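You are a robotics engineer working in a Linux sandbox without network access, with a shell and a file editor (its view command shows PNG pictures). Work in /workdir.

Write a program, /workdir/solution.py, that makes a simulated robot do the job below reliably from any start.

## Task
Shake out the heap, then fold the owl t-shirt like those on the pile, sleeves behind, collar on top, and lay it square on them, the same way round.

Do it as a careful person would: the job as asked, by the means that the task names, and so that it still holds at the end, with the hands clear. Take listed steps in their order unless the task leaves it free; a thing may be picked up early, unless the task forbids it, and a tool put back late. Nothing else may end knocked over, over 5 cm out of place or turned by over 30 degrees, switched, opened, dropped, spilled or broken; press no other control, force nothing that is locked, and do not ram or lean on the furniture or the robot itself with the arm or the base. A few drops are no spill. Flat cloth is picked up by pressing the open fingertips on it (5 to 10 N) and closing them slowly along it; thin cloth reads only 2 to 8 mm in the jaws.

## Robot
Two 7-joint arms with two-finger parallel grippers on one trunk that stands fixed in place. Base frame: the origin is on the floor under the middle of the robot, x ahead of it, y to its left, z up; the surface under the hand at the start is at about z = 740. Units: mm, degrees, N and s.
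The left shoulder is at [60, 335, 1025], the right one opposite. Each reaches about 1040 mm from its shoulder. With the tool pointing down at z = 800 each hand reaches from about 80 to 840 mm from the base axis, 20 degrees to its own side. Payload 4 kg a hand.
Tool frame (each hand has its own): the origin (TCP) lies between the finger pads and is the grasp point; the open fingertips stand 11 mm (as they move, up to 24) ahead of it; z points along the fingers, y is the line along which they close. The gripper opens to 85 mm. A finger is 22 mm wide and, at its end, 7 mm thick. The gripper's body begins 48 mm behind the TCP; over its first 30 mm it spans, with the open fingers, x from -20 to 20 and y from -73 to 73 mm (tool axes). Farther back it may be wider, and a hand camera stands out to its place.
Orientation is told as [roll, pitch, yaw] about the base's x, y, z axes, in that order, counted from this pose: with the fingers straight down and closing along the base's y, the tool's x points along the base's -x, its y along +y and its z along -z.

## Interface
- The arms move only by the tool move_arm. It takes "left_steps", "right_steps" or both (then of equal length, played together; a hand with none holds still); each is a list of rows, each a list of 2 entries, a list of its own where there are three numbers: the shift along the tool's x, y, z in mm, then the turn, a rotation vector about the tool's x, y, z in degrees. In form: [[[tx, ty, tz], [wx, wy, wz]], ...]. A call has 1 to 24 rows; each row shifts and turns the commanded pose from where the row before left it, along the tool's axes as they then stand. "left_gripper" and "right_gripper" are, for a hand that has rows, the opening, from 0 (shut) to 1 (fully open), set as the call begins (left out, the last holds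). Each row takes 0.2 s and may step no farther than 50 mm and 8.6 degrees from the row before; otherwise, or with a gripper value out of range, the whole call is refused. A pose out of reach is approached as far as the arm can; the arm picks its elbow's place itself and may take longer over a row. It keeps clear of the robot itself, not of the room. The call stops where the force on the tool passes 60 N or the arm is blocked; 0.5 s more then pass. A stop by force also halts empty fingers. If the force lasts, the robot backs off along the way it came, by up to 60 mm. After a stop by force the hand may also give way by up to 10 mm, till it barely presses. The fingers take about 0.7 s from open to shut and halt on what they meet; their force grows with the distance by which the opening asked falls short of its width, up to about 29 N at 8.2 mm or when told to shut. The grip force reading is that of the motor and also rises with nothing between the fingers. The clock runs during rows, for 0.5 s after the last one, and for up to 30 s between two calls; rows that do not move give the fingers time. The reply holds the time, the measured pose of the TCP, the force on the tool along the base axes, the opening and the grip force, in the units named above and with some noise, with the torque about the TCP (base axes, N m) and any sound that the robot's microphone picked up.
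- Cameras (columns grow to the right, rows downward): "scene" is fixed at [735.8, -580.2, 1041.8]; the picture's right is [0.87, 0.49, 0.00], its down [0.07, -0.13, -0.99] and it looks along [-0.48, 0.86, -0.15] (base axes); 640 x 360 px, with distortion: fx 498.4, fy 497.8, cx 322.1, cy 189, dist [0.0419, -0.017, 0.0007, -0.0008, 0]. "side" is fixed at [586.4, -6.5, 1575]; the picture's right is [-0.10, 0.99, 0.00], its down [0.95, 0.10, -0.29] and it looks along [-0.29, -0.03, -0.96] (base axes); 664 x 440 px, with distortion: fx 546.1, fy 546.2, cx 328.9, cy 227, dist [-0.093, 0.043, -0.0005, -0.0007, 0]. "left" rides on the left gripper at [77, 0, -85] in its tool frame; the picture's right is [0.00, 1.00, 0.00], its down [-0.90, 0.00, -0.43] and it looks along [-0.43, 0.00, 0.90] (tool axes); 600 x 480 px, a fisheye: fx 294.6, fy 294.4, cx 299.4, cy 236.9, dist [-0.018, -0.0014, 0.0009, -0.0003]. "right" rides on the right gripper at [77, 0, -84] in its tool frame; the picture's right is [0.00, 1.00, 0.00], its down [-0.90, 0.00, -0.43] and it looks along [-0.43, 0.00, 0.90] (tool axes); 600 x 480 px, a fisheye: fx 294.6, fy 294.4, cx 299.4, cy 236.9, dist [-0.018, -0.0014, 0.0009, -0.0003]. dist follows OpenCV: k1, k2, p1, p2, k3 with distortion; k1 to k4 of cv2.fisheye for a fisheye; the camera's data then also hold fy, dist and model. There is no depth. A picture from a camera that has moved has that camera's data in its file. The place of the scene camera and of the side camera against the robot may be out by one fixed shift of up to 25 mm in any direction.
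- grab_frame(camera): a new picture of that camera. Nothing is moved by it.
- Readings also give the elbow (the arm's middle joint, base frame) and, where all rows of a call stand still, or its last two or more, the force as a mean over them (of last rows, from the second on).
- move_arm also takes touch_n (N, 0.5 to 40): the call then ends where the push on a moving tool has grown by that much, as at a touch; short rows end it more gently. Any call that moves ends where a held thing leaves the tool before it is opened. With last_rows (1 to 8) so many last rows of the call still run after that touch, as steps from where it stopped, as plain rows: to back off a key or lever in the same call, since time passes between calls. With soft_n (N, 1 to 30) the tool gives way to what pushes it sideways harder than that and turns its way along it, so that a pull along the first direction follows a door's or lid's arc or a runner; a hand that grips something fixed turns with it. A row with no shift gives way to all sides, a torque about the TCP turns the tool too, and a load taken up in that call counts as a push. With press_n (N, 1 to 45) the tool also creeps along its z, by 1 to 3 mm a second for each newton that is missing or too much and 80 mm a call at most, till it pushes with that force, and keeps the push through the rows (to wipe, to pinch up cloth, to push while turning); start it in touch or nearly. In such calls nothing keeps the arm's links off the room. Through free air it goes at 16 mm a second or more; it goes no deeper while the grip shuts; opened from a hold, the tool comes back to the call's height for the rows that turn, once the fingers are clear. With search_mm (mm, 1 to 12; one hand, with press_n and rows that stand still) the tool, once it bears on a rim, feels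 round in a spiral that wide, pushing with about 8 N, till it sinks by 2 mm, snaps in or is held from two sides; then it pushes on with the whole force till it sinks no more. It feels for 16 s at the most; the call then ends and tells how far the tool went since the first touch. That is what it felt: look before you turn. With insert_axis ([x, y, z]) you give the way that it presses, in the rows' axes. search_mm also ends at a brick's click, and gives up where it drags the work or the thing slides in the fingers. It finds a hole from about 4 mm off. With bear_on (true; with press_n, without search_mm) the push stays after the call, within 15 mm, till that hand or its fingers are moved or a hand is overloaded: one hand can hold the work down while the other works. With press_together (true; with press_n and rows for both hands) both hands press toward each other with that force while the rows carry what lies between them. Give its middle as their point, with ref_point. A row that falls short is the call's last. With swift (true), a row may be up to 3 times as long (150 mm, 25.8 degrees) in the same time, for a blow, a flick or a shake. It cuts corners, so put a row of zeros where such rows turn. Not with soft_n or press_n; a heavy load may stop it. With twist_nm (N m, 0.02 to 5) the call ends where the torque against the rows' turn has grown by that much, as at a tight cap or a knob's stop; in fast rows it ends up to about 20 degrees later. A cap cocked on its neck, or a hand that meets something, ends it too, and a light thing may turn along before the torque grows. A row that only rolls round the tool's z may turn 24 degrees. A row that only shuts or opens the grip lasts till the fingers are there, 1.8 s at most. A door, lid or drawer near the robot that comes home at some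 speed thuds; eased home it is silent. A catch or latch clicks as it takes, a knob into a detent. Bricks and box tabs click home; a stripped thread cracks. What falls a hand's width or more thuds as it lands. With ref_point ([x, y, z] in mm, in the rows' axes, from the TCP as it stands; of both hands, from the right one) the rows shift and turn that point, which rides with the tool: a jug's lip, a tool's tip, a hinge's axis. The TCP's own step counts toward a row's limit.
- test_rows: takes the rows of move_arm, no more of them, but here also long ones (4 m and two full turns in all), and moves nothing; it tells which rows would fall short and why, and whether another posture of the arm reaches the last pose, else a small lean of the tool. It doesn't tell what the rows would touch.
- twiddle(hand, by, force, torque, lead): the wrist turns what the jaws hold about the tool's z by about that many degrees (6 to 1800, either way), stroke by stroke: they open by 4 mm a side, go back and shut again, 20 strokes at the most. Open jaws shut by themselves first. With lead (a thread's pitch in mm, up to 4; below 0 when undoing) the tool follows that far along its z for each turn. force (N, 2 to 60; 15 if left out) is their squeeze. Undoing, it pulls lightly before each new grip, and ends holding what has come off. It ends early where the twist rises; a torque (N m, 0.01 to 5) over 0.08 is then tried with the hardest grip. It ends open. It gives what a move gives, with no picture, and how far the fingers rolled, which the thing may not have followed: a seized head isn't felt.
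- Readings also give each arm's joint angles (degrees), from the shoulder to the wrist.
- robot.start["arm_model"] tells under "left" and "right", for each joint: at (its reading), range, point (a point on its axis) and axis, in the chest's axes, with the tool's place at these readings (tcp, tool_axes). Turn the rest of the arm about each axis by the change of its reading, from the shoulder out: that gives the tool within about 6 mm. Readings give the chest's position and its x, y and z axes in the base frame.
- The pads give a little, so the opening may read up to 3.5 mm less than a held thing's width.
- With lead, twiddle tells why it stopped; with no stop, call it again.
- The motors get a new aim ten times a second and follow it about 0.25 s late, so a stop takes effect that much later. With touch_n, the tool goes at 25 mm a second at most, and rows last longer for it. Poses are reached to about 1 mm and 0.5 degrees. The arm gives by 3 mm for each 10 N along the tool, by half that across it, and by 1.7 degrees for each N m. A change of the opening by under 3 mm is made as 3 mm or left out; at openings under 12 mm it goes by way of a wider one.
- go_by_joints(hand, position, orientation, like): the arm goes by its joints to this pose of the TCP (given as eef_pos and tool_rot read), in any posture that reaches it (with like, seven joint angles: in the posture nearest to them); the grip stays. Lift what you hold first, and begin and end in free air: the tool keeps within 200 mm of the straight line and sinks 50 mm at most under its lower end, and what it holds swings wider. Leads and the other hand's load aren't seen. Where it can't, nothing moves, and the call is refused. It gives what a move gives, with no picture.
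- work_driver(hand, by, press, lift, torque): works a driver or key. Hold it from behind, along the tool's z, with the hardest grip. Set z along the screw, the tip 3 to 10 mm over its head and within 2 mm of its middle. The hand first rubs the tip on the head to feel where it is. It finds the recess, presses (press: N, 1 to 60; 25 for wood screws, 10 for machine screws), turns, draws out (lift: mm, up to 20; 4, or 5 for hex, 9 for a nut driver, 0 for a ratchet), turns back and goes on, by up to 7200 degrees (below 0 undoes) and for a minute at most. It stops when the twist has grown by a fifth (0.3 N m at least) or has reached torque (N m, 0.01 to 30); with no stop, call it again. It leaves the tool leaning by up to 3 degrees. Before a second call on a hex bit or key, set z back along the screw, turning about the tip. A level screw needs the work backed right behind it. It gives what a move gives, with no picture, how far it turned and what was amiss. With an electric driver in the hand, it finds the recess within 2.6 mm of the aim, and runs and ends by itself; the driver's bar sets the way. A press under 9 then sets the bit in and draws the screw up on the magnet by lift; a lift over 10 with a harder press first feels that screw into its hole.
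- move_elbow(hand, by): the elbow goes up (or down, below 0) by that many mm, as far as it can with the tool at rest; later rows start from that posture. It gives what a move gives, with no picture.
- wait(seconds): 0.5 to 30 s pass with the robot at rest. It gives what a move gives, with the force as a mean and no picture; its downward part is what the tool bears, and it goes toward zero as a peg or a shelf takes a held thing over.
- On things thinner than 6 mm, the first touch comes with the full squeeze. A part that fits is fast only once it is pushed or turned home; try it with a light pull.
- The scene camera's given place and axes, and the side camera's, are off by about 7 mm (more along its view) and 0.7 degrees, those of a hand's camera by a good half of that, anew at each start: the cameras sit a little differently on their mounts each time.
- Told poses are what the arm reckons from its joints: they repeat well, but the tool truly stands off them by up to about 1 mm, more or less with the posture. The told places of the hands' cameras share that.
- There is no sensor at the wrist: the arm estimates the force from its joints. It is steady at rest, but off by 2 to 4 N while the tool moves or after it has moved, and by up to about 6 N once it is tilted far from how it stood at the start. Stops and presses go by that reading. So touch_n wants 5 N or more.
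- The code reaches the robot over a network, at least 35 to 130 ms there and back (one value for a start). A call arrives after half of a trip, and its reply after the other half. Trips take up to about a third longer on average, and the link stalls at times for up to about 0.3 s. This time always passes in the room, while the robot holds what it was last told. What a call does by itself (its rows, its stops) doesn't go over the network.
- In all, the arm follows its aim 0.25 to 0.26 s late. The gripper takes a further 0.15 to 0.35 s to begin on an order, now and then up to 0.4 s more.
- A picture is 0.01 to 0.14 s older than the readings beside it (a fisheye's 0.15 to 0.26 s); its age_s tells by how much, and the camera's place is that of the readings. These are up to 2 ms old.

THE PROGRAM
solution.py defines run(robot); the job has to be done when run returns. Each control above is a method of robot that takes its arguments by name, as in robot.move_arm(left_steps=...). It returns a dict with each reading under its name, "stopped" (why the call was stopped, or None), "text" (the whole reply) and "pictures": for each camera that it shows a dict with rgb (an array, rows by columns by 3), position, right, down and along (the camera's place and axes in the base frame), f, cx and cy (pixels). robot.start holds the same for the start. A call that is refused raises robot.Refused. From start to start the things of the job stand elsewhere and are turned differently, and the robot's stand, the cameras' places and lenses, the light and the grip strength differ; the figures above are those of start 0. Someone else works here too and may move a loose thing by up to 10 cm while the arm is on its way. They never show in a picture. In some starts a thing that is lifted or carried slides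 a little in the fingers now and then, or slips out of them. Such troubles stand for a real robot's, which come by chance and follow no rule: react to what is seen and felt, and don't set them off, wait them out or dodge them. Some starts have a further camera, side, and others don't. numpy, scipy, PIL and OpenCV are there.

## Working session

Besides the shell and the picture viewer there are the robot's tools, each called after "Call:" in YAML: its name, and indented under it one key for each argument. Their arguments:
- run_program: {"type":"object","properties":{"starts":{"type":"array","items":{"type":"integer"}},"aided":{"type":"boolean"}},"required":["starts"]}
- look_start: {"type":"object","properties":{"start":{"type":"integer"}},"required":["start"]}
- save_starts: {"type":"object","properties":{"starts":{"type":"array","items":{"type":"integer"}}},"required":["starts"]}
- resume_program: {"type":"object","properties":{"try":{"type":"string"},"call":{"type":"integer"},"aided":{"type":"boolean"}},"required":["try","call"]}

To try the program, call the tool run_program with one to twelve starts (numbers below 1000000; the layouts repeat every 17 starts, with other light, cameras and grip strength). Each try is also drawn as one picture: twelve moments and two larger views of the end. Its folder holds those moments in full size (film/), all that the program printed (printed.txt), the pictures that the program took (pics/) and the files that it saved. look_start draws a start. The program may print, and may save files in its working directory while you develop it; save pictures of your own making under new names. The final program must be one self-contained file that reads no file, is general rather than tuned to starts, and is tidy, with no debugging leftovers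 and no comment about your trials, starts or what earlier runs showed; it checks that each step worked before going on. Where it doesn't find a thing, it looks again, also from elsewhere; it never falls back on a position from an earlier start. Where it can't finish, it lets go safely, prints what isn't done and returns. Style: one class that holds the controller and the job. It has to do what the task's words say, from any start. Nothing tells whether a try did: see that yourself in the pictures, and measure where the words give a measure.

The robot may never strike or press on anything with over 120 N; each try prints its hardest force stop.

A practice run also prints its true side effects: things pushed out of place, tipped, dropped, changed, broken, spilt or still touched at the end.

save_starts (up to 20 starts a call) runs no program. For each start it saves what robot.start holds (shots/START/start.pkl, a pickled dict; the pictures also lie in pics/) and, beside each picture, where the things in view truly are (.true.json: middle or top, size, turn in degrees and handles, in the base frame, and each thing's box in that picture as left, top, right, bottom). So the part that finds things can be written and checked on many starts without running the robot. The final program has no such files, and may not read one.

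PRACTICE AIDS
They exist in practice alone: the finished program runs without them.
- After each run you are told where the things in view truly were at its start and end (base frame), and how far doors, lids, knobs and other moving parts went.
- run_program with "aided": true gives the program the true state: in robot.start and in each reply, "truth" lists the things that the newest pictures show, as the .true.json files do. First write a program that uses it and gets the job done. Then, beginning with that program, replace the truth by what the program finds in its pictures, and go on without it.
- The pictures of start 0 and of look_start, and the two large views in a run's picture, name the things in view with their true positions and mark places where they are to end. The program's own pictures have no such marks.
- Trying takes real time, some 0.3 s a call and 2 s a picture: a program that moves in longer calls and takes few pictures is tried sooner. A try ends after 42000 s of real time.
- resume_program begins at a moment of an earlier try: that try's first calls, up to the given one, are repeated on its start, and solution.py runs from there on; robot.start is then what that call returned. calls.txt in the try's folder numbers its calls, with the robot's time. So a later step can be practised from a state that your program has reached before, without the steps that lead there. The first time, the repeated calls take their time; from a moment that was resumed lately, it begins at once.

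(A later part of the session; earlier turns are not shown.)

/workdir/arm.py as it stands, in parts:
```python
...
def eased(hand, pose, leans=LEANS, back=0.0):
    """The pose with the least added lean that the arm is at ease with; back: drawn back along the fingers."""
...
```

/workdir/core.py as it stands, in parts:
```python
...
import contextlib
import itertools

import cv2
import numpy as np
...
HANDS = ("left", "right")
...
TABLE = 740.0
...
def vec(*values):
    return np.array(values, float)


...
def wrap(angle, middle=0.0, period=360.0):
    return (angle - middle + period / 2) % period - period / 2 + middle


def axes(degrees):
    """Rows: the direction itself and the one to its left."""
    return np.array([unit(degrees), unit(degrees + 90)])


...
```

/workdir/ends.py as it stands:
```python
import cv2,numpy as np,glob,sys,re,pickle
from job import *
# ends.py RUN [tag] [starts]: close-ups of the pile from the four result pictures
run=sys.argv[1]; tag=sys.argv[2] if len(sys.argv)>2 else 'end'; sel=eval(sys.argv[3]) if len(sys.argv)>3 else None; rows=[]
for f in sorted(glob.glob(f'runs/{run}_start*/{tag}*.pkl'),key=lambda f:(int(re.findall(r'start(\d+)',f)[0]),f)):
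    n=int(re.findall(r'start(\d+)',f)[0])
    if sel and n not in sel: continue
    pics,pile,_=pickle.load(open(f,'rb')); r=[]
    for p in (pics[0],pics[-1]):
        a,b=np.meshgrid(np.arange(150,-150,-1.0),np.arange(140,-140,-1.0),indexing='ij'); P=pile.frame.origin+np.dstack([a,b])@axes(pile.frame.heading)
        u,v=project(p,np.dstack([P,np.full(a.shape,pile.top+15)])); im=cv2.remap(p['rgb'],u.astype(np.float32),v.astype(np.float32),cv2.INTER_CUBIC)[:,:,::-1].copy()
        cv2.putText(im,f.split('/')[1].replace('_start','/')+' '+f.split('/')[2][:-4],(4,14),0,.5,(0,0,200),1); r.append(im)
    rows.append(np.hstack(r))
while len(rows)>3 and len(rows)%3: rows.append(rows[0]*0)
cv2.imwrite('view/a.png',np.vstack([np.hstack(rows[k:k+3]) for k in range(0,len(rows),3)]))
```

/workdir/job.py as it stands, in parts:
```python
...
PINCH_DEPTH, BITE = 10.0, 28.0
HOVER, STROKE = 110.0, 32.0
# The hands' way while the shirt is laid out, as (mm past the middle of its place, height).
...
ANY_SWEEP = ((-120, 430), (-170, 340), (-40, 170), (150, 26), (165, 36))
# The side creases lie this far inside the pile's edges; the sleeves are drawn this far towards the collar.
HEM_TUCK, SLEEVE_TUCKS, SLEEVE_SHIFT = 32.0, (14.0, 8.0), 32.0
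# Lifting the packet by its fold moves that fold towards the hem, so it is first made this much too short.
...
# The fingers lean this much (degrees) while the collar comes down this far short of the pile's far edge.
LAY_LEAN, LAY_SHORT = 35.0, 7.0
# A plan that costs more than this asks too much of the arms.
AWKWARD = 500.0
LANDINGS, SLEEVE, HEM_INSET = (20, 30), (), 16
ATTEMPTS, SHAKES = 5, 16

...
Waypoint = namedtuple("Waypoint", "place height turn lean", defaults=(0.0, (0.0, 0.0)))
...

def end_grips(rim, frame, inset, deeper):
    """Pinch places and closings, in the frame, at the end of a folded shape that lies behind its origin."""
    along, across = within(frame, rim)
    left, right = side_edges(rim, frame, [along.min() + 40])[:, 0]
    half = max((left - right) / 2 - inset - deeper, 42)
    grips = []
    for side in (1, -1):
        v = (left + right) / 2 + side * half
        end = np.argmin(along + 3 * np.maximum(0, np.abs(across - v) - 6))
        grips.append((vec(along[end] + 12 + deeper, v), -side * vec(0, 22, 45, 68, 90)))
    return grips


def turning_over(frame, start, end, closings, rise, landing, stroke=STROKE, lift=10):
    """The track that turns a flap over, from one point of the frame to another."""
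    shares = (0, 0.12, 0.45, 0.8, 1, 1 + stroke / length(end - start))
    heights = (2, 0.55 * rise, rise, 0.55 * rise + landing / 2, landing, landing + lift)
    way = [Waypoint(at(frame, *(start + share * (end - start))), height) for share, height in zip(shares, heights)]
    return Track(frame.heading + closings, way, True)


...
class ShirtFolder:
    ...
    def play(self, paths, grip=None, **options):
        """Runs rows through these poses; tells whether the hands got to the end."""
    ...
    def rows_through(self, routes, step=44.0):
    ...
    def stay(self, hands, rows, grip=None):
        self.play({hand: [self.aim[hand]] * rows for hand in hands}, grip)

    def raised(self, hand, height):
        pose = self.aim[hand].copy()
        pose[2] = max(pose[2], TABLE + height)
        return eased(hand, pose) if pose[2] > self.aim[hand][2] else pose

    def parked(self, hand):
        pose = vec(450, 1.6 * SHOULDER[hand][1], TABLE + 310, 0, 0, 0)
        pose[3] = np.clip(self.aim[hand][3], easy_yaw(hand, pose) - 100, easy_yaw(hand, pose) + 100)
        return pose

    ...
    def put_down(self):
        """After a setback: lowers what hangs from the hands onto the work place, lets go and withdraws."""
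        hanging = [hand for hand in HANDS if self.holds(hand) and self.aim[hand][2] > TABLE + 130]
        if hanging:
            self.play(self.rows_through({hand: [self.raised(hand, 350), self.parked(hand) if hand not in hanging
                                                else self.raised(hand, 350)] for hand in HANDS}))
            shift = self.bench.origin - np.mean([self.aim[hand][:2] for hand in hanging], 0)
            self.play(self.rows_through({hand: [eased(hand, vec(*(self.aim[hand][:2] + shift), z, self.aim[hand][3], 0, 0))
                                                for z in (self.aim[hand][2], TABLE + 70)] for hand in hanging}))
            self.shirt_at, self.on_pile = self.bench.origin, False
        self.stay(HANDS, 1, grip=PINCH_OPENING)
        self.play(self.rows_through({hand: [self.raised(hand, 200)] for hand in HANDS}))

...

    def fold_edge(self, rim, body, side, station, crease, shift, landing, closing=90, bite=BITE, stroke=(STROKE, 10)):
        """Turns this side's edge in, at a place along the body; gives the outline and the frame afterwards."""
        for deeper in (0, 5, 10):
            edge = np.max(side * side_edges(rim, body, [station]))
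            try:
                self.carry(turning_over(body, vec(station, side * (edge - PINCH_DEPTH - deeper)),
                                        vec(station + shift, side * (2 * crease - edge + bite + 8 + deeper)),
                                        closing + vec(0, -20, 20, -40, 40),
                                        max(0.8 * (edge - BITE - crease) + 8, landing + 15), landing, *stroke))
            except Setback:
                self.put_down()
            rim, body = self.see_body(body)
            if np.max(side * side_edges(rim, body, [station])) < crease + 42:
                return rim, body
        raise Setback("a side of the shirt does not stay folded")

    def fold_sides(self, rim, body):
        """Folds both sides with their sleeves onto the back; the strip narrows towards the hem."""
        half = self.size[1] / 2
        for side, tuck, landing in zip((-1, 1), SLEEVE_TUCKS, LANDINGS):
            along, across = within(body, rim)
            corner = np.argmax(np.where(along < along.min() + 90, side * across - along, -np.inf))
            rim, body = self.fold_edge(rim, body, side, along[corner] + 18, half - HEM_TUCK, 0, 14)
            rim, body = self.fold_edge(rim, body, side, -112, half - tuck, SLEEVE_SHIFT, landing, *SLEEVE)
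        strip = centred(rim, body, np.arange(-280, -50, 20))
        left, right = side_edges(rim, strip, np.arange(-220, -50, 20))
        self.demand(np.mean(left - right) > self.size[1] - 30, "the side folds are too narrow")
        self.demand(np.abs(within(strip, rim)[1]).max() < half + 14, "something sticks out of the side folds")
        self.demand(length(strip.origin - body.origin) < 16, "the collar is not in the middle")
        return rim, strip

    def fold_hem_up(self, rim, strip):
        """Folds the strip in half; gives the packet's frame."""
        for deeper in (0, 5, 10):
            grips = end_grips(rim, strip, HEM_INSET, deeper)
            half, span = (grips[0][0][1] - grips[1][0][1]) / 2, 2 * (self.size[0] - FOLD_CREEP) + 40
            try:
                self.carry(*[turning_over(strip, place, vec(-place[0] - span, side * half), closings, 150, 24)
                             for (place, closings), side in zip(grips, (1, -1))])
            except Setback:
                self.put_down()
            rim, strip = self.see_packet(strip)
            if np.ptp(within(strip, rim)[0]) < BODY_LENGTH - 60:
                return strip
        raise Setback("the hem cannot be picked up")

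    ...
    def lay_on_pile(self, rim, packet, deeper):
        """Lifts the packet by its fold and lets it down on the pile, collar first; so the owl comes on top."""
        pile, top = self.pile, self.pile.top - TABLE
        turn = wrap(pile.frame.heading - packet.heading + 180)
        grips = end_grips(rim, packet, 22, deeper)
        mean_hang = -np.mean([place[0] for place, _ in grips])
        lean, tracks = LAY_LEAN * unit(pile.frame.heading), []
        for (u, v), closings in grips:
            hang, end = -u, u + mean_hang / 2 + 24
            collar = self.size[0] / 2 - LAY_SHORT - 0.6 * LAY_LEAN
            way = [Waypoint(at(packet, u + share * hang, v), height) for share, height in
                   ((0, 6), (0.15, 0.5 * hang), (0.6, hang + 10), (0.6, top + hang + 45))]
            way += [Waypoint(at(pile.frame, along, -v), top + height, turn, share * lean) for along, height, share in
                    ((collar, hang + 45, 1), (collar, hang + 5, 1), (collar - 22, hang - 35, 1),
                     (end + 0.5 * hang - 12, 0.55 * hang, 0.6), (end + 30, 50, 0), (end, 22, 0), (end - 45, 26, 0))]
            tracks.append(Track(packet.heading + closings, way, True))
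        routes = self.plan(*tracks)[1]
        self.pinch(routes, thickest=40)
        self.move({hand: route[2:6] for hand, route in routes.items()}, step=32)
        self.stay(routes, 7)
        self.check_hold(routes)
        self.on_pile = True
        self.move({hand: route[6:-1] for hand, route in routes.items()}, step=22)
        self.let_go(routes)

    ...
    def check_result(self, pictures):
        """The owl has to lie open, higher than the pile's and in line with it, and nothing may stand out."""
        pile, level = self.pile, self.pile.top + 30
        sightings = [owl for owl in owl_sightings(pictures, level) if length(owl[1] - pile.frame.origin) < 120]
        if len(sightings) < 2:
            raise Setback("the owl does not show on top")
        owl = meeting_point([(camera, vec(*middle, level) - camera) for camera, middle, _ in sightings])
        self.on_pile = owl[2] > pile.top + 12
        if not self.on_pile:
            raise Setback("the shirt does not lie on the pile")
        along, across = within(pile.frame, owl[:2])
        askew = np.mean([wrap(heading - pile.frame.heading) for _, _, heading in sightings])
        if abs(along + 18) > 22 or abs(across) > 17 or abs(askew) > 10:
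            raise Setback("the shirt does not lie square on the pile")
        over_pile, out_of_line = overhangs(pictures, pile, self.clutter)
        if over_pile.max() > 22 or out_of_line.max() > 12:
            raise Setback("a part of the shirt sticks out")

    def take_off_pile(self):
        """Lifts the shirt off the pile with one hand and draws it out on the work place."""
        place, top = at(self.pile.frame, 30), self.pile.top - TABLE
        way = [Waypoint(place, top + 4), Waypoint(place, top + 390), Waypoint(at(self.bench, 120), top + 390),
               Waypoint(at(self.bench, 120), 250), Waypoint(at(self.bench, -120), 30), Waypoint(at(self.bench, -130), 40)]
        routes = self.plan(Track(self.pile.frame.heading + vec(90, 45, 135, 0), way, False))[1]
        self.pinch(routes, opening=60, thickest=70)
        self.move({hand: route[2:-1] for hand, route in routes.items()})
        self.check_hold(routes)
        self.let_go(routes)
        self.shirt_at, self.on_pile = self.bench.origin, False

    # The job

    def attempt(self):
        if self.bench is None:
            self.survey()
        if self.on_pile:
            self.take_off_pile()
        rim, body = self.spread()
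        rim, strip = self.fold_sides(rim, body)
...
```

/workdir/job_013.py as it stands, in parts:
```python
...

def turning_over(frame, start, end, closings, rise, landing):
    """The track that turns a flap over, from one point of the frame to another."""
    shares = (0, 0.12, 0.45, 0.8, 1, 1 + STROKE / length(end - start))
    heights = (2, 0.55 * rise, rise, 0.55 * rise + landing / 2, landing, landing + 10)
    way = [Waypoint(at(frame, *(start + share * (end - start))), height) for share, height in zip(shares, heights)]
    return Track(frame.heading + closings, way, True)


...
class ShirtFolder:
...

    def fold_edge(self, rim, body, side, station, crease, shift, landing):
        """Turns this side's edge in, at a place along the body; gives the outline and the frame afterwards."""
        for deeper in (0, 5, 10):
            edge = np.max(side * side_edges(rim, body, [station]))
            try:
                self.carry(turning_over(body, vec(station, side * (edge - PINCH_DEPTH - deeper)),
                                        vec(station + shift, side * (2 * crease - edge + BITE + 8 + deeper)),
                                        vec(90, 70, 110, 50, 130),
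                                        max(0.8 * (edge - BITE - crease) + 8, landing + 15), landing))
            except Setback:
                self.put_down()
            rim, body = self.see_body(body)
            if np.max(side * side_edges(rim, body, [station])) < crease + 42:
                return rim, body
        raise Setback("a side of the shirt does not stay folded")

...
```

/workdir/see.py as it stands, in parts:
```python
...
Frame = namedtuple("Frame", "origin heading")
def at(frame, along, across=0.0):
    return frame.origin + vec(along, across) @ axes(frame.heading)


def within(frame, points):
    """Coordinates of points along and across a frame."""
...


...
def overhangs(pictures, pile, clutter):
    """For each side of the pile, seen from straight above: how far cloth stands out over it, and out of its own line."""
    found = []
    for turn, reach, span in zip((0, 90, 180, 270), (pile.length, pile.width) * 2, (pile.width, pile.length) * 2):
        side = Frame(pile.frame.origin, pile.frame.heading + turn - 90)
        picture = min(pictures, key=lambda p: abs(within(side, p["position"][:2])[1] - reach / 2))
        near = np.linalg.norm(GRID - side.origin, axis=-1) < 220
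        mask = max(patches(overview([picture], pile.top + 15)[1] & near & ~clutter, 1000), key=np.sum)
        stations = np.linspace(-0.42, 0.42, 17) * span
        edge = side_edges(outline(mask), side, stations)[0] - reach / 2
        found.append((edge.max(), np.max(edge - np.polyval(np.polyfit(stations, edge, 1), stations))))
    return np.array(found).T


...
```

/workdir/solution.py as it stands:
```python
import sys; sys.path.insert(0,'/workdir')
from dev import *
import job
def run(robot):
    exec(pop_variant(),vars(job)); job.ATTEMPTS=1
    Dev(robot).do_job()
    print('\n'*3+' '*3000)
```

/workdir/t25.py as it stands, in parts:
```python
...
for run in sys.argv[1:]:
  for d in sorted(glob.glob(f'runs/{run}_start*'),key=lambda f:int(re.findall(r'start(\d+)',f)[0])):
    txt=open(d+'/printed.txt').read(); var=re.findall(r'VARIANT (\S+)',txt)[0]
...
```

```bash
cd /workdir && for d in runs/020_start*; do echo == $d; grep -E "VARIANT|END|# strip|# packet|FLAW|PUTDOWN|Done|Not done" $d/printed.txt | cut -c1-200; grep -E "fold_hem_up>carry>pinch>stay|lay_on_pile>pinch>stay" $d/printed.txt | sed -E 's/ t=.*\| (.) \[([^]]*)\] F[^]]*\] (w[0-9.]+).*\| (.) \[([^]]*)\] F[^]]*\] (w[0-9.]+).*/  \1 \2 \3  \4 \5 \6/'; done; python ends.py 020
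```

```text
== runs/020_start900062
VARIANT HEM_INSET=23 04:01:50
   # strip ([261.0, 264.0], 171.0) [72, 81, 88, 88, 94] [-70, -81, -87, -88, -93] len 433 collar [0.0, 3.5]
   # packet ([264.0, 259.0], 172.9) [89, 89, 93, 96] [-88, -90, -93, -94] len 213 collar [-0.4, 1.3]
   END hem [[62, 41], [67, -16]] cuffs [[52, -57], [12, 39]] neck [113, -7] 789.0 box [[-113, 78], [-101, -83], [108, -92], [105, 92]] top 828.0
   # END owl [-8.2, -1.0] 40.1 1.5 [9.0, 5.0, -0.0, 10.0] [6.0, 3.0, 1.0, 4.0]
Done: the shirt lies folded on the pile.
fold_hem_up>carry>pinch>stay  r 669, 153, 747, 261, 3, 18 w2.8  l 682, 244, 748, 261, -4, -28 w4.8
stack>lay_on_pile>pinch>stay  r 455, 170, 748, 263, 0, 1 w7.3  l 472, 299, 752, 262, -4, -28 w6.4
== runs/020_start900063
VARIANT HEM_INSET=23 04:02:09
   # strip ([259.0, -17.0], -175.7) [70, 82, 88, 90, 97] [-73, -83, -87, -91, -94] len 431 collar [0.1, 6.4]
   # packet ([264.0, -24.0], -172.1) [90, 89, 92, 98] [-86, -92, -93, -94] len 215 collar [-1.9, 2.9]
   END hem [[58, 32], [70, -30]] cuffs [[32, -52], [31, 35]] neck [117, -15] 787.0 box [[-100, -88], [103, -107], [110, 92], [-106, 76]] top 827.0
   # END owl [-2.1, -11.2] 37.1 -2.1 [7.0, 7.0, -4.0, 11.0] [5.0, 2.0, 2.0, 1.0]
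Done: the shirt lies folded on the pile.
fold_hem_up>carry>pinch>stay  r 680, -29, 747, 94, -2, 20 w4.0  l 672, 61, 744, 274, 0, 0 w3.6
stack>lay_on_pile>pinch>stay  r 471, -64, 750, 98, 0, 0 w7.2  l 457, 66, 756, 120, 22, -38 w4.4
== runs/020_start900064
VARIANT HEM_INSET=23 04:01:49
   # strip ([302.0, 86.0], 181.5) [71, 80, 87, 90, 93] [-68, -79, -89, -91, -93] len 431 collar [0.0, 0.2]
   # packet ([307.0, 82.0], 184.4) [90, 91, 94, 95] [-89, -92, -93, -95] len 213 collar [-0.6, 0.1]
   END hem [[59, 23], [66, -37]] cuffs [[42, -55], [5, 33]] neck [102, -23] 789.0 box [[-112, 80], [-106, -84], [89, -117], [100, 75]] top 827.0
   # END owl [-19.8, -10.6] 41.6 -3.2 [7.0, 13.0, 0.0, 18.0] [1.0, 1.0, 2.0, 3.0]
Done: the shirt lies folded on the pile.
fold_hem_up>carry>pinch>stay  r 721, 52, 747, 92, -1, 22 w3.2  l 718, 137, 744, 272, 0, 0 w3.6
stack>lay_on_pile>pinch>stay  r 510, 30, 749, 94, 0, 0 w6.0  l 500, 165, 751, 94, 2, -24 w5.2
== runs/020_start900065
VARIANT HEM_INSET=23 04:01:50
   # strip ([343.0, 45.0], -177.6) [79, 87, 89, 91, 98] [-71, -82, -90, -93, -97] len 435 collar [-0.2, 4.6]
   # packet ([349.0, 48.0], -179.0) [93, 92, 96, 99] [-91, -94, -96, -97] len 211 collar False
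   END hem [[69, 19], [75, -40]] cuffs [[26, -39], [-2, 16]] neck [104, -22] 789.0 box [[-94, 87], [-103, -90], [98, -99], [95, 88]] top 830.0
   # END owl [-13.7, -5.4] 41.2 -2.1 [4.0, 1.0, -6.0, 11.0] [7.0, 2.0, 2.0, 2.0]
Done: the shirt lies folded on the pile.
fold_hem_up>carry>pinch>stay  r 764, 10, 747, 250, 6, 17 w4.2  l 759, 106, 745, 272, 1, -12 w3.0
stack>lay_on_pile>pinch>stay  r 547, -19, 749, 91, 0, 0 w6.1  l 544, 121, 752, 91, 0, -28 w5.7
== runs/020_start900066
VARIANT HEM_INSET=15 04:02:08
   # strip ([457.0, -81.0], 181.0) [76, 83, 87, 88, 95] [-72, -81, -87, -90, -93] len 433 collar [0.1, 2.3]
   # packet ([442.0, -84.0], 182.3) [91, 92, 92, 93] [-91, -89, -93, -94] len 216 collar False
   END hem [[63, 40], [68, -58]] cuffs [[25, -57], [27, 61]] neck [84, -12] 789.0 box [[-115, -90], [73, -104], [86, 81], [-111, 94]] top 828.0
   # END owl [-31.5, -9.1] 34.6 -3.3 [-11.0, 19.0, 10.0, 12.0] [7.0, 6.0, 2.0, 7.0]
Done: the shirt lies folded on the pile.
fold_hem_up>carry>pinch>stay  r 878, -130, 748, 226, 21, 22 w3.6  l 867, -22, 749, 136, 24, -24 w3.6
stack>lay_on_pile>pinch>stay  r 646, -142, 748, 251, 0, 0 w7.1  l 642, -6, 756, 92, 2, -60 w6.7
== runs/020_start900068
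VARIANT HEM_INSET=15 04:02:09
   # strip ([414.0, 170.0], 174.1) [74, 86, 92, 90, 96] [-75, -85, -92, -92, -96] len 433 collar [0.0, 0.3]
   # packet ([415.0, 162.0], 180.7) [94, 92, 95, 95] [-94, -94, -95, -95] len 207 collar [-0.4, 3.2]
   END hem [[91, 60], [70, -62]] cuffs [[40, -66], [6, 15]] neck [105, -7] 789.0 box [[-108, -86], [96, -102], [90, 94], [-102, 86]] top 822.0
   # END owl [-17.0, 2.1] 33.0 -0.4 [3.0, 7.0, -2.0, 8.0] [6.0, 2.0, 1.0, 1.0]
Done: the shirt lies folded on the pile.
fold_hem_up>carry>pinch>stay  r 823, 73, 749, 242, 17, 32 w3.0  l 837, 181, 746, 129, 13, -16 w3.0
stack>lay_on_pile>pinch>stay  r 606, 96, 747, 271, 0, 0 w7.2  l 604, 237, 754, 91, 1, -60 w6.1
== runs/020_start900069
VARIANT HEM_INSET=15 04:01:50
   # strip ([441.0, 350.0], 172.9) [76, 84, 84, 84, 95] [-68, -79, -85, -88, -89] len 434 collar [0.0, 1.3]
   # packet ([438.0, 346.0], 175.6) [92, 91, 92, 94] [-90, -91, -93, -92] len 203 collar [-0.5, -1.4]
   END hem [[67, 55], [66, -80]] cuffs [[49, -58], [-2, 48]] neck [99, -4] 789.0 box [[-106, 82], [-101, -93], [96, -103], [94, 92]] top 824.0
   # END owl [-22.8, -4.7] 36.4 1.9 [-0.0, -1.0, -1.0, 19.0] [7.0, 2.0, 2.0, 7.0]
Done: the shirt lies folded on the pile.
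fold_hem_up>carry>pinch>stay  r 845, 245, 753, 218, 43, 34 w2.7  l 866, 343, 747, 150, 17, -10 w2.4
stack>lay_on_pile>pinch>stay  r 622, 266, 752, 244, 9, 18 w6.5  l 629, 401, 754, 266, -3, -38 w5.7
== runs/020_start900070
VARIANT HEM_INSET=23 04:02:07
   # strip ([413.0, 2.0], -177.6) [68, 78, 85, 87, 91] [-74, -81, -85, -86, -91] len 431 collar [0.0, 4.3]
   # packet ([409.0, -0.0], -178.7) [88, 89, 91, 93] [-88, -89, -92, -90] len 213 collar False
   END hem [[66, 49], [76, -36]] cuffs [[38, -37], [-7, 39]] neck [81, -6] 789.0 box [[-121, 81], [-115, -86], [80, -100], [80, 93]] top 826.0
   # END owl [-37.2, 4.4] 37.0 -1.2 [-0.0, 9.0, 6.0, 7.0] [8.0, 2.0, 1.0, 6.0]
Done: the shirt lies folded on the pile.
fold_hem_up>carry>pinch>stay  r 832, -22, 750, 71, 13, 36 w3.6  l 825, 68, 748, 114, 12, -26 w3.6
stack>lay_on_pile>pinch>stay  r 610, -60, 749, 92, 0, 0 w6.0  l 607, 69, 756, 91, 1, -50 w6.5
== runs/020_start900071
VARIANT HEM_INSET=15 04:01:48
   # strip ([324.0, 496.0], 169.7) [70, 79, 89, 92, 94] [-67, -78, -88, -91, -96] len 435 collar [0.0, -0.8]
   # packet ([328.0, 498.0], 169.8) [93, 94, 96, 95] [-92, -94, -95, -95] len 216 collar [-1.5, 3.2]
   END hem [[51, 2], [50, -41]] cuffs [[38, -59], [51, -17]] neck [104, 1] 789.0 box [[-112, 83], [-106, -86], [99, -96], [90, 98]] top 826.0
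   # END owl [-16.0, 2.9] 38.6 2.4 [2.0, 4.0, 3.0, 11.0] [7.0, 1.0, 2.0, 3.0]
Done: the shirt lies folded on the pile.
fold_hem_up>carry>pinch>stay  r 728, 369, 751, 238, 29, 46 w2.0  l 739, 471, 744, 260, 0, 0 w3.6
stack>lay_on_pile>pinch>stay  r 513, 393, 750, 260, 5, 32 w5.6  l 539, 533, 748, 260, 0, 0 w7.3
== runs/020_start900072
VARIANT HEM_INSET=23 04:02:08
   # strip ([410.0, 24.0], -177.1) [69, 79, 85, 85, 96] [-63, -77, -85, -89, -93] len 424 collar [0.0, 1.4]
   # packet ([407.0, 15.0], -172.6) [87, 90, 94, 96] [-87, -90, -93, -97] len 217 collar [-3.4, -3.4]
   END hem [[48, 62], [51, -21]] cuffs [[44, -44], [40, 37]] neck [114, -8] 788.0 box [[-119, 73], [-113, -76], [103, -97], [100, 88]] top 822.0
   # END owl [-13.5, -7.6] 36.7 0.3 [7.0, 2.0, 6.0, 6.0] [5.0, 5.0, 3.0, 3.0]
Done: the shirt lies folded on the pile.
fold_hem_up>carry>pinch>stay  r 823, 0, 749, 71, 12, 34 w2.1  l 814, 82, 750, 115, 10, -22 w3.5
stack>lay_on_pile>pinch>stay  r 617, -20, 747, 98, 0, 0 w6.3  l 601, 104, 752, 97, 4, -30 w5.6
== runs/020_start900077
VARIANT HEM_INSET=15 04:02:02
   # strip ([351.0, 76.0], 180.2) [71, 83, 88, 90, 98] [-81, -84, -90, -92, -96] len 432 collar [-0.0, -2.6]
   # packet ([359.0, 73.0], 180.3) [93, 92, 94, 99] [-92, -94, -96, -96] len 213 collar [-0.8, -2.8]
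   END hem [[60, 65], [56, -34]] cuffs [[15, -16], [6, 27]] neck [114, -4] 789.0 box [[-112, -89], [97, -113], [104, 95], [-105, 96]] top 823.0
   # END owl [-12.4, 0.6] 35.9 -0.6 [8.0, 12.0, 3.0, 16.0] [6.0, 4.0, 2.0, 2.0]
Done: the shirt lies folded on the pile.
fold_hem_up>carry>pinch>stay  r 771, 26, 747, 248, 8, 21 w3.2  l 761, 142, 745, 270, 0, -12 w3.5
stack>lay_on_pile>pinch>stay  r 558, 6, 749, 90, 0, 0 w6.1  l 558, 144, 754, 91, 1, -32 w6.1
== runs/020_start900078
VARIANT HEM_INSET=15 04:01:50
   # strip ([305.0, 81.0], -179.1) [68, 76, 84, 89, 94] [-66, -76, -86, -87, -95] len 430 collar [-0.0, -2.6]
   # packet ([312.0, 84.0], -180.4) [87, 90, 94, 95] [-88, -90, -94, -96] len 210 collar [-1.2, -2.8]
   END hem [[64, 56], [55, -2]] cuffs [[61, -40], [1, 34]] neck [102, 16] 789.0 box [[-106, -76], [96, -93], [86, 112], [-111, 90]] top 820.0
   # END owl [-26.2, 8.1] 34.9 6.6 [3.0, 15.0, 6.0, 1.0] [8.0, 3.0, 3.0, 2.0]
Done: the shirt lies folded on the pile.
fold_hem_up>carry>pinch>stay  r 721, 37, 746, 91, 0, 20 w4.0  l 722, 135, 744, 271, 0, 0 w3.1
stack>lay_on_pile>pinch>stay  r 509, 20, 748, 90, 0, 0 w7.2  l 508, 147, 754, 112, 15, -40 w6.8
```

View /workdir/view/a.png

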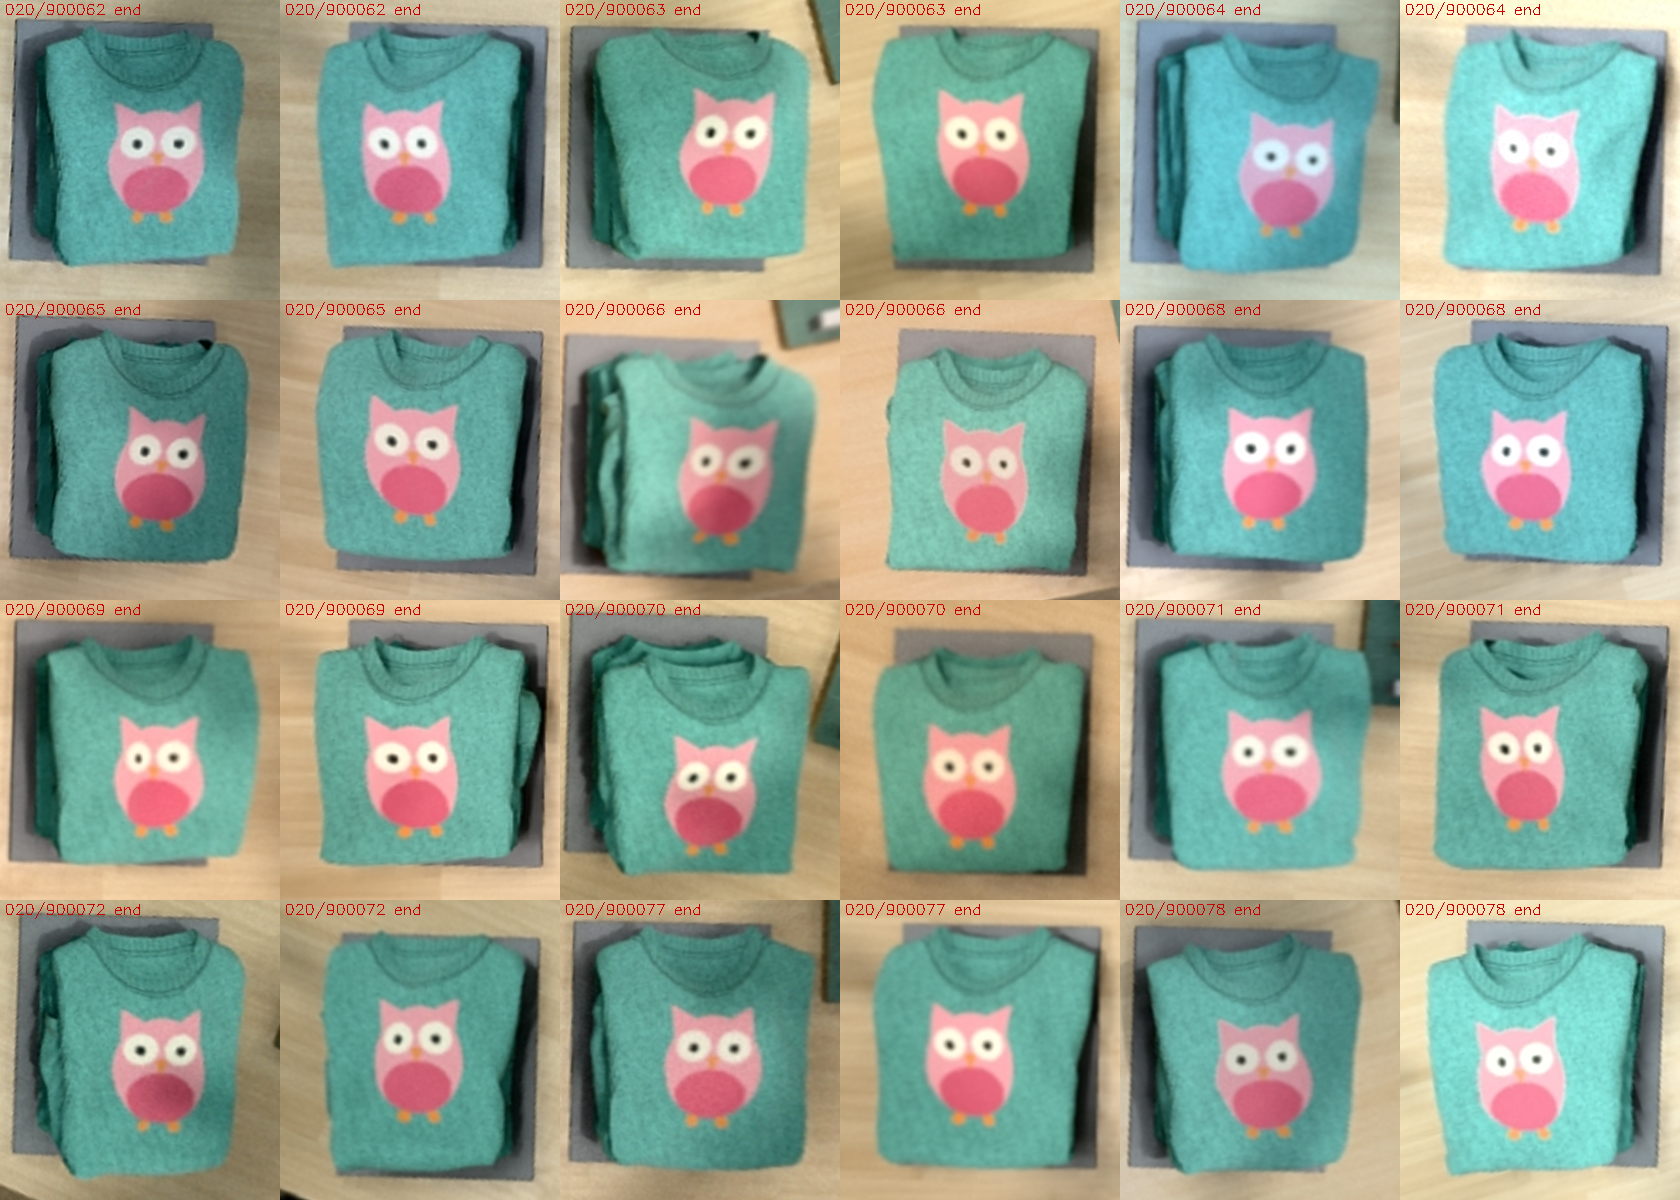

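```bash
cd /workdir && cat > t27.py <<'EOF'
import glob,re,sys,ast
from job import *
for run in sys.argv[1:]:
  for d in sorted(glob.glob(f'runs/{run}_start*')):
    L=open(d+'/printed.txt').read()
    if '# packet' not in L or '(0,18' in L[:200] or 'END hem' not in L: continue
    L=L[L.index('# packet'):]
    m=re.search(r'# pile \(\[(\S+), (\S+)\], (\S+)\)',L); F=Frame(vec(float(m[1]),float(m[2])),float(m[3]))
    k=re.search(r'# packet \(\[(\S+), (\S+)\], (\S+)\).*len (\d+)',L); P=Frame(vec(float(k[1]),float(k[2])),float(k[3]))
    def poses(tag,i=0):
        l=[l for l in L.split('\n') if tag in l.split(' t=')[0]][i]
        return {h:(np.array(ast.literal_eval(p)),float(w)) for h,p,w in re.findall(r'\| (.) (\[[^]]*\]) F\[[^]]*\] w([0-9.]+)',l)}
    a=poses('lay_on_pile>pinch>stay'); b=poses('stack>lay_on_pile>move',0); c=poses('stack>lay_on_pile>move',1)
    neck=re.search(r'neck \[(-?\d+), (-?\d+)\]',L[L.index('END hem'):]); box=np.array(ast.literal_eval(re.search(r'box (\[\[.*\]\])',L)[1]))
    s=f"{d[5:8]} L{int(d.split('start')[1])%17:<2d} neck {neck[1]:>4} {neck[2]:>4} back {box[:,0].min()} len {k[4]}"
    for h in 'lr':
        s+=f" |{h} w{a[h][1]:.1f}>{c[h][1]:.1f} top u{within(F,b[h][0][:2])[0]:4.0f} z{b[h][0][2]} lean {np.round(b[h][0][4:]@axes(F.heading).T).astype(int)} clos {wrap(b[h][0][3]-F.heading-90,0,180):3.0f} end u{within(F,c[h][0][:2])[0]:4.0f} lean {np.round(c[h][0][4:]@axes(F.heading).T).astype(int)}"
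    print(s)
EOF
python t27.py 018 019 020 | sort -k4 -n
```

```text
020 L5  neck   81   -6 back -121 len 213 |l w6.5>5.7 top u  90 z1043 lean [ 36 -50] clos   0 end u -76 lean [  1 -51] |r w6.0>5.7 top u  87 z1036 lean [35  0] clos   0 end u -73 lean [1 0]
020 L1  neck   84  -12 back -115 len 216 |l w6.7>5.7 top u  77 z1047 lean [ 63 -63] clos  -0 end u -74 lean [ 14 -63] |r w7.1>6.3 top u  86 z1042 lean [35  0] clos -22 end u -75 lean [0 0]
018 L1  neck   93  -20 back -134 len 224 |l w4.8>3.5 top u  71 z1041 lean [ 66 -62] clos   0 end u -72 lean [ 17 -63] |r w6.7>6.1 top u  87 z1047 lean [35  0] clos -22 end u -82 lean [1 0]
019 L8  neck   97   -9 back -110 len 215 |l w7.0>5.9 top u  82 z1044 lean [ 35 -19] clos  -1 end u -76 lean [  1 -18] |r w7.8>6.7 top u  87 z1038 lean [35  0] clos   0 end u -72 lean [0 0]
018 L5  neck   98  -10 back -112 len 219 |l w5.5>4.3 top u  85 z1051 lean [ 35 -47] clos  -0 end u -76 lean [  0 -48] |r w6.2>5.1 top u  89 z1055 lean [34 -2] clos   0 end u -80 lean [ 0 -2]
018 L15 neck   99   10 back -122 len 212 |l w6.1>5.8 top u  91 z1040 lean [ 51 -40] clos  23 end u -76 lean [ 16 -41] |r w6.5>6.1 top u  87 z1033 lean [35  0] clos   0 end u -71 lean [0 0]
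019 L2  neck   99   11 back -124 len 216 |l w6.7>6.5 top u  89 z1047 lean [ 47 -27] clos  22 end u -76 lean [ 12 -28] |r w6.7>6.5 top u  88 z1047 lean [34 -1] clos  -0 end u -77 lean [1 0]
020 L4  neck   99   -4 back -106 len 203 |l w5.7>4.9 top u  87 z1029 lean [ 35 -38] clos   0 end u -68 lean [  0 -38] |r w6.5>5.7 top u  88 z1031 lean [42 18] clos -22 end u -71 lean [ 8 19]
019 L5  neck  100   -5 back -124 len 227 |l w6.5>5.6 top u  87 z1038 lean [ 35 -46] clos  -0 end u -70 lean [  0 -46] |r w5.6>5.6 top u  86 z1057 lean [35 -1] clos  -0 end u -89 lean [0 0]
018 L13 neck  101    0 back -113 len 216 |l w7.1>6.4 top u  90 z1038 lean [ 50 -39] clos  22 end u -72 lean [ 16 -39] |r w6.9>6.0 top u  83 z1041 lean [35 -1] clos   0 end u -75 lean [0 0]
020 L13 neck  102   16 back -111 len 210 |l w6.8>6.0 top u  88 z1034 lean [ 51 -39] clos  22 end u -71 lean [ 16 -39] |r w7.2>6.5 top u  85 z1035 lean [36 -1] clos   0 end u -74 lean [0 0]
020 L16 neck  102  -23 back -112 len 213 |l w5.2>4.8 top u  91 z1034 lean [ 34 -24] clos  -0 end u -71 lean [  0 -24] |r w6.0>5.6 top u  88 z1030 lean [35 -1] clos  -0 end u -72 lean [1 0]
020 L0  neck  104  -22 back -103 len 211 |l w5.7>4.9 top u  86 z1033 lean [ 35 -27] clos  -0 end u -72 lean [  0 -29] |r w6.1>6.1 top u  87 z1027 lean [35  0] clos  -0 end u -70 lean [1 0]
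020 L6  neck  104    1 back -112 len 216 |l w7.3>6.4 top u  88 z1039 lean [35  0] clos   0 end u -75 lean [1 0] |r w5.6>5.3 top u  88 z1041 lean [34 32] clos   0 end u -76 lean [ 0 32]
018 L3  neck  105  -18 back -109 len 216 |l w6.0>5.3 top u  88 z1043 lean [ 35 -60] clos  -0 end u -75 lean [  0 -60] |r w6.0>5.5 top u  87 z1040 lean [34 -1] clos   0 end u -76 lean [1 0]
019 L12 neck  105   -7 back -128 len 226 |l w7.6>6.4 top u  87 z1031 lean [ 35 -30] clos   1 end u -65 lean [  0 -30] |r w5.6>5.2 top u  87 z1056 lean [35  0] clos   1 end u -87 lean [0 0]
020 L3  neck  105   -7 back -108 len 207 |l w6.1>5.7 top u  88 z1029 lean [ 34 -60] clos   0 end u -70 lean [  1 -60] |r w7.2>6.8 top u  88 z1027 lean [34  0] clos   0 end u -72 lean [1 0]
019 L11 neck  106   -8 back -106 len 211 |l w6.0>5.2 top u  88 z1036 lean [ 49 -35] clos  22 end u -70 lean [ 14 -35] |r w6.0>5.6 top u  87 z1037 lean [35  0] clos   0 end u -74 lean [0 0]
018 L8  neck  108  -25 back -109 len 211 |l w6.7>5.9 top u  90 z1033 lean [ 35 -16] clos   0 end u -70 lean [  0 -16] |r w5.6>4.8 top u  87 z1038 lean [35  0] clos   0 end u -77 lean [0 0]
019 L10 neck  109   -3 back -106 len 214 |l w6.9>5.6 top u  87 z1036 lean [35 -4] clos  -1 end u -76 lean [ 1 -4] |r w6.4>6.0 top u  87 z1045 lean [35 35] clos  -1 end u -75 lean [ 0 36]
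019 L9  neck  109   -2 back -118 len 214 |l w5.8>4.7 top u  85 z1039 lean [ 35 -18] clos  -0 end u -77 lean [  0 -18] |r w5.8>5.0 top u  86 z1041 lean [35 38] clos   1 end u -74 lean [ 0 38]
020 L14 neck  113   -7 back -113 len 213 |l w6.4>4.8 top u  87 z1044 lean [ 34 -28] clos  -0 end u -76 lean [  0 -28] |r w7.3>6.4 top u  85 z1040 lean [35  0] clos   0 end u -75 lean [1 0]
020 L12 neck  114   -4 back -112 len 213 |l w6.1>4.8 top u  85 z1039 lean [ 34 -33] clos   0 end u -75 lean [  0 -32] |r w6.1>5.8 top u  85 z1033 lean [35  0] clos   0 end u -73 lean [0 0]
020 L7  neck  114   -8 back -119 len 217 |l w5.6>4.9 top u  87 z1040 lean [ 35 -30] clos  -0 end u -76 lean [  0 -30] |r w6.3>6.3 top u  86 z1037 lean [35 -1] clos  -0 end u -77 lean [0 0]
018 L0  neck  115  -10 back -120 len 219 |l w5.5>5.1 top u  89 z1043 lean [ 35 -28] clos   0 end u -78 lean [  0 -29] |r w6.6>5.9 top u  88 z1041 lean [35  0] clos   0 end u -78 lean [0 0]
020 L15 neck  117  -15 back -106 len 215 |l w4.4>4.0 top u  90 z1043 lean [ 52 -40] clos  22 end u -77 lean [ 17 -41] |r w7.2>6.0 top u  88 z1037 lean [35  0] clos  -0 end u -74 lean [0 0]
018 L6  neck  119  -19 back -118 len 236 |l w5.1>4.1 top u  88 z1043 lean [35  0] clos   0 end u -73 lean [0 0] |r w6.1>5.1 top u  88 z1066 lean [34 32] clos   0 end u -93 lean [ 0 32]
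019 L4  neck  121  -17 back -104 len 219 |l w3.6>2.4 top u  86 z1024 lean [ 35 -34] clos  -0 end u -63 lean [  0 -34] |r w4.0>3.6 top u  85 z1050 lean [44 22] clos -22 end u -85 lean [ 9 22]
```

```bash
cd /workdir && mkdir -p bak && cp core.py arm.py see.py job.py bak/ && cp solution.py bak/solution_dev.py && python - <<'EOF'
s=open('job.py').read()
def rep(a,b):
    global s
    assert s.count(a)==1,(a,s.count(a)); s=s.replace(a,b)
rep('''LANDINGS, SLEEVE, HEM_INSET = (20, 30), (), 16\n''','')
rep('''HOVER, STROKE = 110.0, 32.0''','''# Empty hands travel this high over the table; opened hands stroke this far on over what they let go.
HOVER, STROKE = 110.0, 32.0''')
rep('''# The side creases lie this far inside the pile's edges; the sleeves are drawn this far towards the collar.
HEM_TUCK, SLEEVE_TUCKS, SLEEVE_SHIFT = 32.0, (14.0, 8.0), 32.0''','''# The side creases are aimed this far inside the pile's edges: at the hem, and at the first and the second sleeve.
HEM_TUCK, SLEEVE_TUCKS = 32.0, (14.0, 8.0)
# The sleeves are taken this far behind the collar, drawn this far towards it, and let go at these heights.
SLEEVE_STATION, SLEEVE_SHIFT, SLEEVE_LANDINGS = 112.0, 32.0, (20.0, 30.0)''')
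rep('LAY_LEAN, LAY_SHORT = 35.0, 7.0','LAY_LEAN, LAY_SHORT = 35.0, 4.0')
rep('''def end_grips(rim, frame, inset, deeper):''','''def end_grips(rim, frame, deeper):''')
rep('''half = max((left - right) / 2 - inset - deeper, 42)''','''half = max((left - right) / 2 - 22 - deeper, 42)''')
rep('''end_grips(rim, strip, HEM_INSET, deeper)''','''end_grips(rim, strip, deeper)''')
rep('''end_grips(rim, packet, 22, deeper)''','''end_grips(rim, packet, deeper)''')
rep(''', rise, landing, stroke=STROKE, lift=10):''',''', rise, landing):''')
rep('''1 + stroke / length''','''1 + STROKE / length''')
rep('''landing, landing + lift)''','''landing, landing + 10)''')
rep(''', shift, landing, closing=90, bite=BITE, stroke=(STROKE, 10)):''',''', shift, landing):''')
rep('''edge + bite + 8 + deeper)),
                                        closing + vec(0, -20, 20, -40, 40),''','''edge + BITE + 8 + deeper)),
                                        vec(90, 70, 110, 50, 130),''')
rep('''landing + 15), landing, *stroke))''','''landing + 15), landing))''')
rep('''SLEEVE_TUCKS, LANDINGS):''','''SLEEVE_TUCKS, SLEEVE_LANDINGS):''')
rep('''side, -112, half - tuck, SLEEVE_SHIFT, landing, *SLEEVE)''','''side, -SLEEVE_STATION, half - tuck, SLEEVE_SHIFT, landing)''')
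rep('''        self.stay(routes, 7)''','''        self.stay(routes, 14)''')
rep('''            self.play(self.rows_through({hand: [self.raised(hand, 350), self.parked(hand) if hand not in hanging
                                                else self.raised(hand, 350)] for hand in HANDS}))
            shift = self.bench.origin - np.mean([self.aim[hand][:2] for hand in hanging], 0)
            self.play(self.rows_through({hand: [eased(hand, vec(*(self.aim[hand][:2] + shift), z, self.aim[hand][3], 0, 0))
                                                for z in (self.aim[hand][2], TABLE + 70)] for hand in hanging}))
''','''            high = {hand: self.raised(hand, 350) for hand in HANDS}
            self.play(self.rows_through({hand: [pose, pose if hand in hanging else self.parked(hand)]
                                         for hand, pose in high.items()}))
            held = {hand: self.aim[hand] for hand in hanging}
            shift = self.bench.origin - np.mean([pose[:2] for pose in held.values()], 0)
            self.play(self.rows_through({hand: [eased(hand, vec(*(pose[:2] + shift), z, pose[3], 0, 0))
                                                for z in (pose[2], TABLE + 70)] for hand, pose in held.items()}))
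''')
rep('''               Waypoint(at(self.bench, 120), 250), Waypoint(at(self.bench, -120), 30), Waypoint(at(self.bench, -130), 40)]''',
'''               Waypoint(at(self.bench, 120), 250), Waypoint(at(self.bench, -120), 30),
               Waypoint(at(self.bench, -130), 40)]''')
rep('''abs(along + 18) > 22 or''','''abs(along + 16) > 22 or''')
open('job.py','w').write(s)
s=open('see.py').read()
rep('''    """For each side of the pile, seen from straight above: how far cloth stands out over it, and out of its own line."""''',
    '''    """For each side of the pile, seen from straight above: how far cloth stands out over it, and out of line."""''')
open('see.py','w').write(s)
EOF
cat > build.py <<'EOF'
import re
parts=[open(f'/workdir/{n}.py').read() for n in ('core','arm','see','job')]
body=lambda s:re.sub(r'^from (core|arm|see) import \*\n|^from collections import namedtuple\n','',s,flags=re.M).strip('\n')
core=parts[0].replace('import itertools\n','import itertools\nfrom collections import namedtuple\n').strip('\n')
heads=('# The arms','# The shirt and its pile','# The job')
out=core+''.join(f'\n\n\n{"# "+"-"*30}\n{h}\n\n{body(p)}' for h,p in zip(heads,parts[1:]))+'\n'
out=out.replace("# "+"-"*30+"\n",'')
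open('/workdir/final.py','w').write(out)
EOF
python build.py; awk 'length>120{print FILENAME": "FNR": "length}' final.py; python -m pyflakes final.py 2>&1 | head; echo pass > queue.txt; python fake.py 0 | grep -E "Done|Not done|PUTDOWN|Traceback" ; wc final.py
```

```text
python3.13: No module named pyflakes
Done: the shirt lies folded on the pile.
 1091  6868 55199 final.py
```

```bash
cd /workdir && python - <<'EOF'
import ast,re
s=open('final.py').read(); t=ast.parse(s)
names=[]
for n in ast.walk(t):
    if isinstance(n,(ast.FunctionDef,ast.ClassDef)): names.append(n.name)
for n in t.body:
    if isinstance(n,ast.Assign):
        for x in ast.walk(n.targets[0]):
            if isinstance(x,ast.Name): names.append(x.id)
print('used once:',[n for n in names if len(re.findall(r'\b'+n+r'\b',s))<2])
print('dups:',{n for n in names if names.count(n)>1})
print(re.findall(r'.*(?:open\(|import |print\().*',s))
EOF
sed -n 190,215p final.py; sed -n 262,290p final.py; sed -n 445,490p final.py
```

```text
used once: ['run', '__init__']
dups: {'LEANS'}
['import contextlib', 'import itertools', 'from collections import namedtuple', 'import cv2', 'import numpy as np', 'from scipy import ndimage', 'from scipy.optimize import least_squares', 'from scipy.spatial.transform import Rotation', '                print("Done: the shirt lies folded on the pile.")', '                print(f"Not done: {trouble}." if self.last_attempt else f"Beginning again: {trouble}.")']
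        end = (np.abs(across) < 0.65 * half[1]) & (along < 0)
        slopes = [np.polyfit(along[s], across[s], 1)[0] for s in sides] + [-np.polyfit(across[end], along[end], 1)[0]]
        heading += np.degrees(np.arctan(np.mean(slopes)))
    left, right = (np.median(across[s]) for s in sides)
    back, front = np.median(along[end]), along.max()
    centre = rim.mean(0) + (middle + vec(front + back, left + right) / 2) @ axes(heading)
    return centre, heading, front - back, left - right


# The arms

TIP = 24.0
LEANS = np.array(sorted(itertools.product(range(-72, 73, 3), repeat=2), key=length), float)
LEANS = LEANS[np.linalg.norm(LEANS, axis=1) <= 72]
TILTS = np.array(sorted(range(-60, 61, 2), key=abs), float)
# Balls that fill a hand: x, y, z in the tool's axes, and radius.
HAND_BALLS = np.array([[0, 0, 0, 18], [0, 42, -55, 24], [0, -42, -55, 24], [0, 0, -115, 48], [77, 0, -92, 32],
                       [0, 0, -180, 50], [0, 0, -245, 50], [0, 0, -310, 55]], float)


def pointing(lean):
    angle = np.radians(np.linalg.norm(lean, axis=-1, keepdims=True))
    return np.concatenate([np.radians(lean) * np.sinc(angle / np.pi), -np.cos(angle)], -1)


def arm_posture(hand, tip, fingers):
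    elbow, wrist, _ = arm_posture(hand, pose[:3], frame[:, 2])
    links = np.vstack([np.linspace(SHOULDER[hand], elbow, 5)[1:], np.linspace(elbow, wrist, 4)[1:-1]])
    centres = np.vstack([pose[:3] + (HAND_BALLS[:, :3] - vec(0, 0, TIP)) @ frame.T, links])
    return np.column_stack([centres, np.concatenate([HAND_BALLS[:, 3], [55] * len(links)])])


def arm_gap(a, b):
    """The least gap between two arms, given as balls (moment, ball, x y z radius)."""
    a, b = a[..., :, None, :], b[..., None, :, :]
    return float(np.min(np.linalg.norm(a[..., :3] - b[..., :3], axis=-1) - a[..., 3] - b[..., 3]))


# The shirt and its pile

# The shirt as it lies flat (mm).
BODY_WIDTH, BODY_LENGTH = 320.0, 428.0
# Blur makes the pile seem larger than it is; a fold is made no longer and no wider than this.
LARGEST_FOLD = (0.54 * BODY_LENGTH, 0.6 * BODY_WIDTH)

Frame = namedtuple("Frame", "origin heading")


def at(frame, along, across=0.0):
    return frame.origin + vec(along, across) @ axes(frame.heading)


def within(frame, points):
    """Coordinates of points along and across a frame."""
    return np.moveaxis((points - frame.origin) @ axes(frame.heading).T, -1, 0)

def inward(mask, point):
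    """The bearing from a corner of the cloth into it."""
    near = GRID[mask]
    return bearing(near[np.linalg.norm(near - point, axis=1) < 40].mean(0) - point)


# The job

OPEN, PINCH_OPENING, RELEASE_OPENING = 85.0, 40.0, 24.0
# A pinch is centred this far inside an edge; it then holds the cloth this far from that edge.
PINCH_DEPTH, BITE = 10.0, 28.0
# Empty hands travel this high over the table; opened hands stroke this far on over what they let go.
HOVER, STROKE = 110.0, 32.0
# The hands' way while the shirt is laid out, as (mm past the middle of its place, height).
HEM_SWEEP = ((-200, 450), (-250, 400), (-40, 180), (160, 36), (195, 10), (217, 16))
ANY_SWEEP = ((-120, 430), (-170, 340), (-40, 170), (150, 26), (165, 36))
# The side creases are aimed this far inside the pile's edges: at the hem, and at the first and the second sleeve.
HEM_TUCK, SLEEVE_TUCKS = 32.0, (14.0, 8.0)
# The sleeves are taken this far behind the collar, drawn this far towards it, and let go at these heights.
SLEEVE_STATION, SLEEVE_SHIFT, SLEEVE_LANDINGS = 112.0, 32.0, (20.0, 30.0)
# Lifting the packet by its fold moves that fold towards the hem, so it is first made this much too short.
FOLD_CREEP = 18.0
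# The fingers lean this much (degrees) while the collar comes down this far short of the pile's far edge.
LAY_LEAN, LAY_SHORT = 35.0, 4.0
# A plan that costs more than this asks too much of the arms.
AWKWARD = 500.0
ATTEMPTS, SHAKES = 5, 16

# What one hand does with the cloth: the bearings along which it may pinch, the best first; its way,
# from the pinch to the release and one stroke beyond it; whether it keeps its lean.
Track = namedtuple("Track", "closings way steady")
Waypoint = namedtuple("Waypoint", "place height turn lean", defaults=(0.0, (0.0, 0.0)))
Shake = namedtuple("Shake", "cost routes half sweep")
Pile = namedtuple("Pile", "frame top length width")


def corner_grips(mask, corners, deeper):
    """Pinch places at these corners of the cloth, and their closings."""
    closings = [inward(mask, corner) for corner in corners]
    return [(corner + (PINCH_DEPTH + deeper) * unit(closing), closing + vec(0, -22, 22, -45, 45, -60, 60))
            for corner, closing in zip(corners, closings)]


def hem_grips(rim, hem, deeper):
    """Pinch places at the hem's corners, and their closings."""
```

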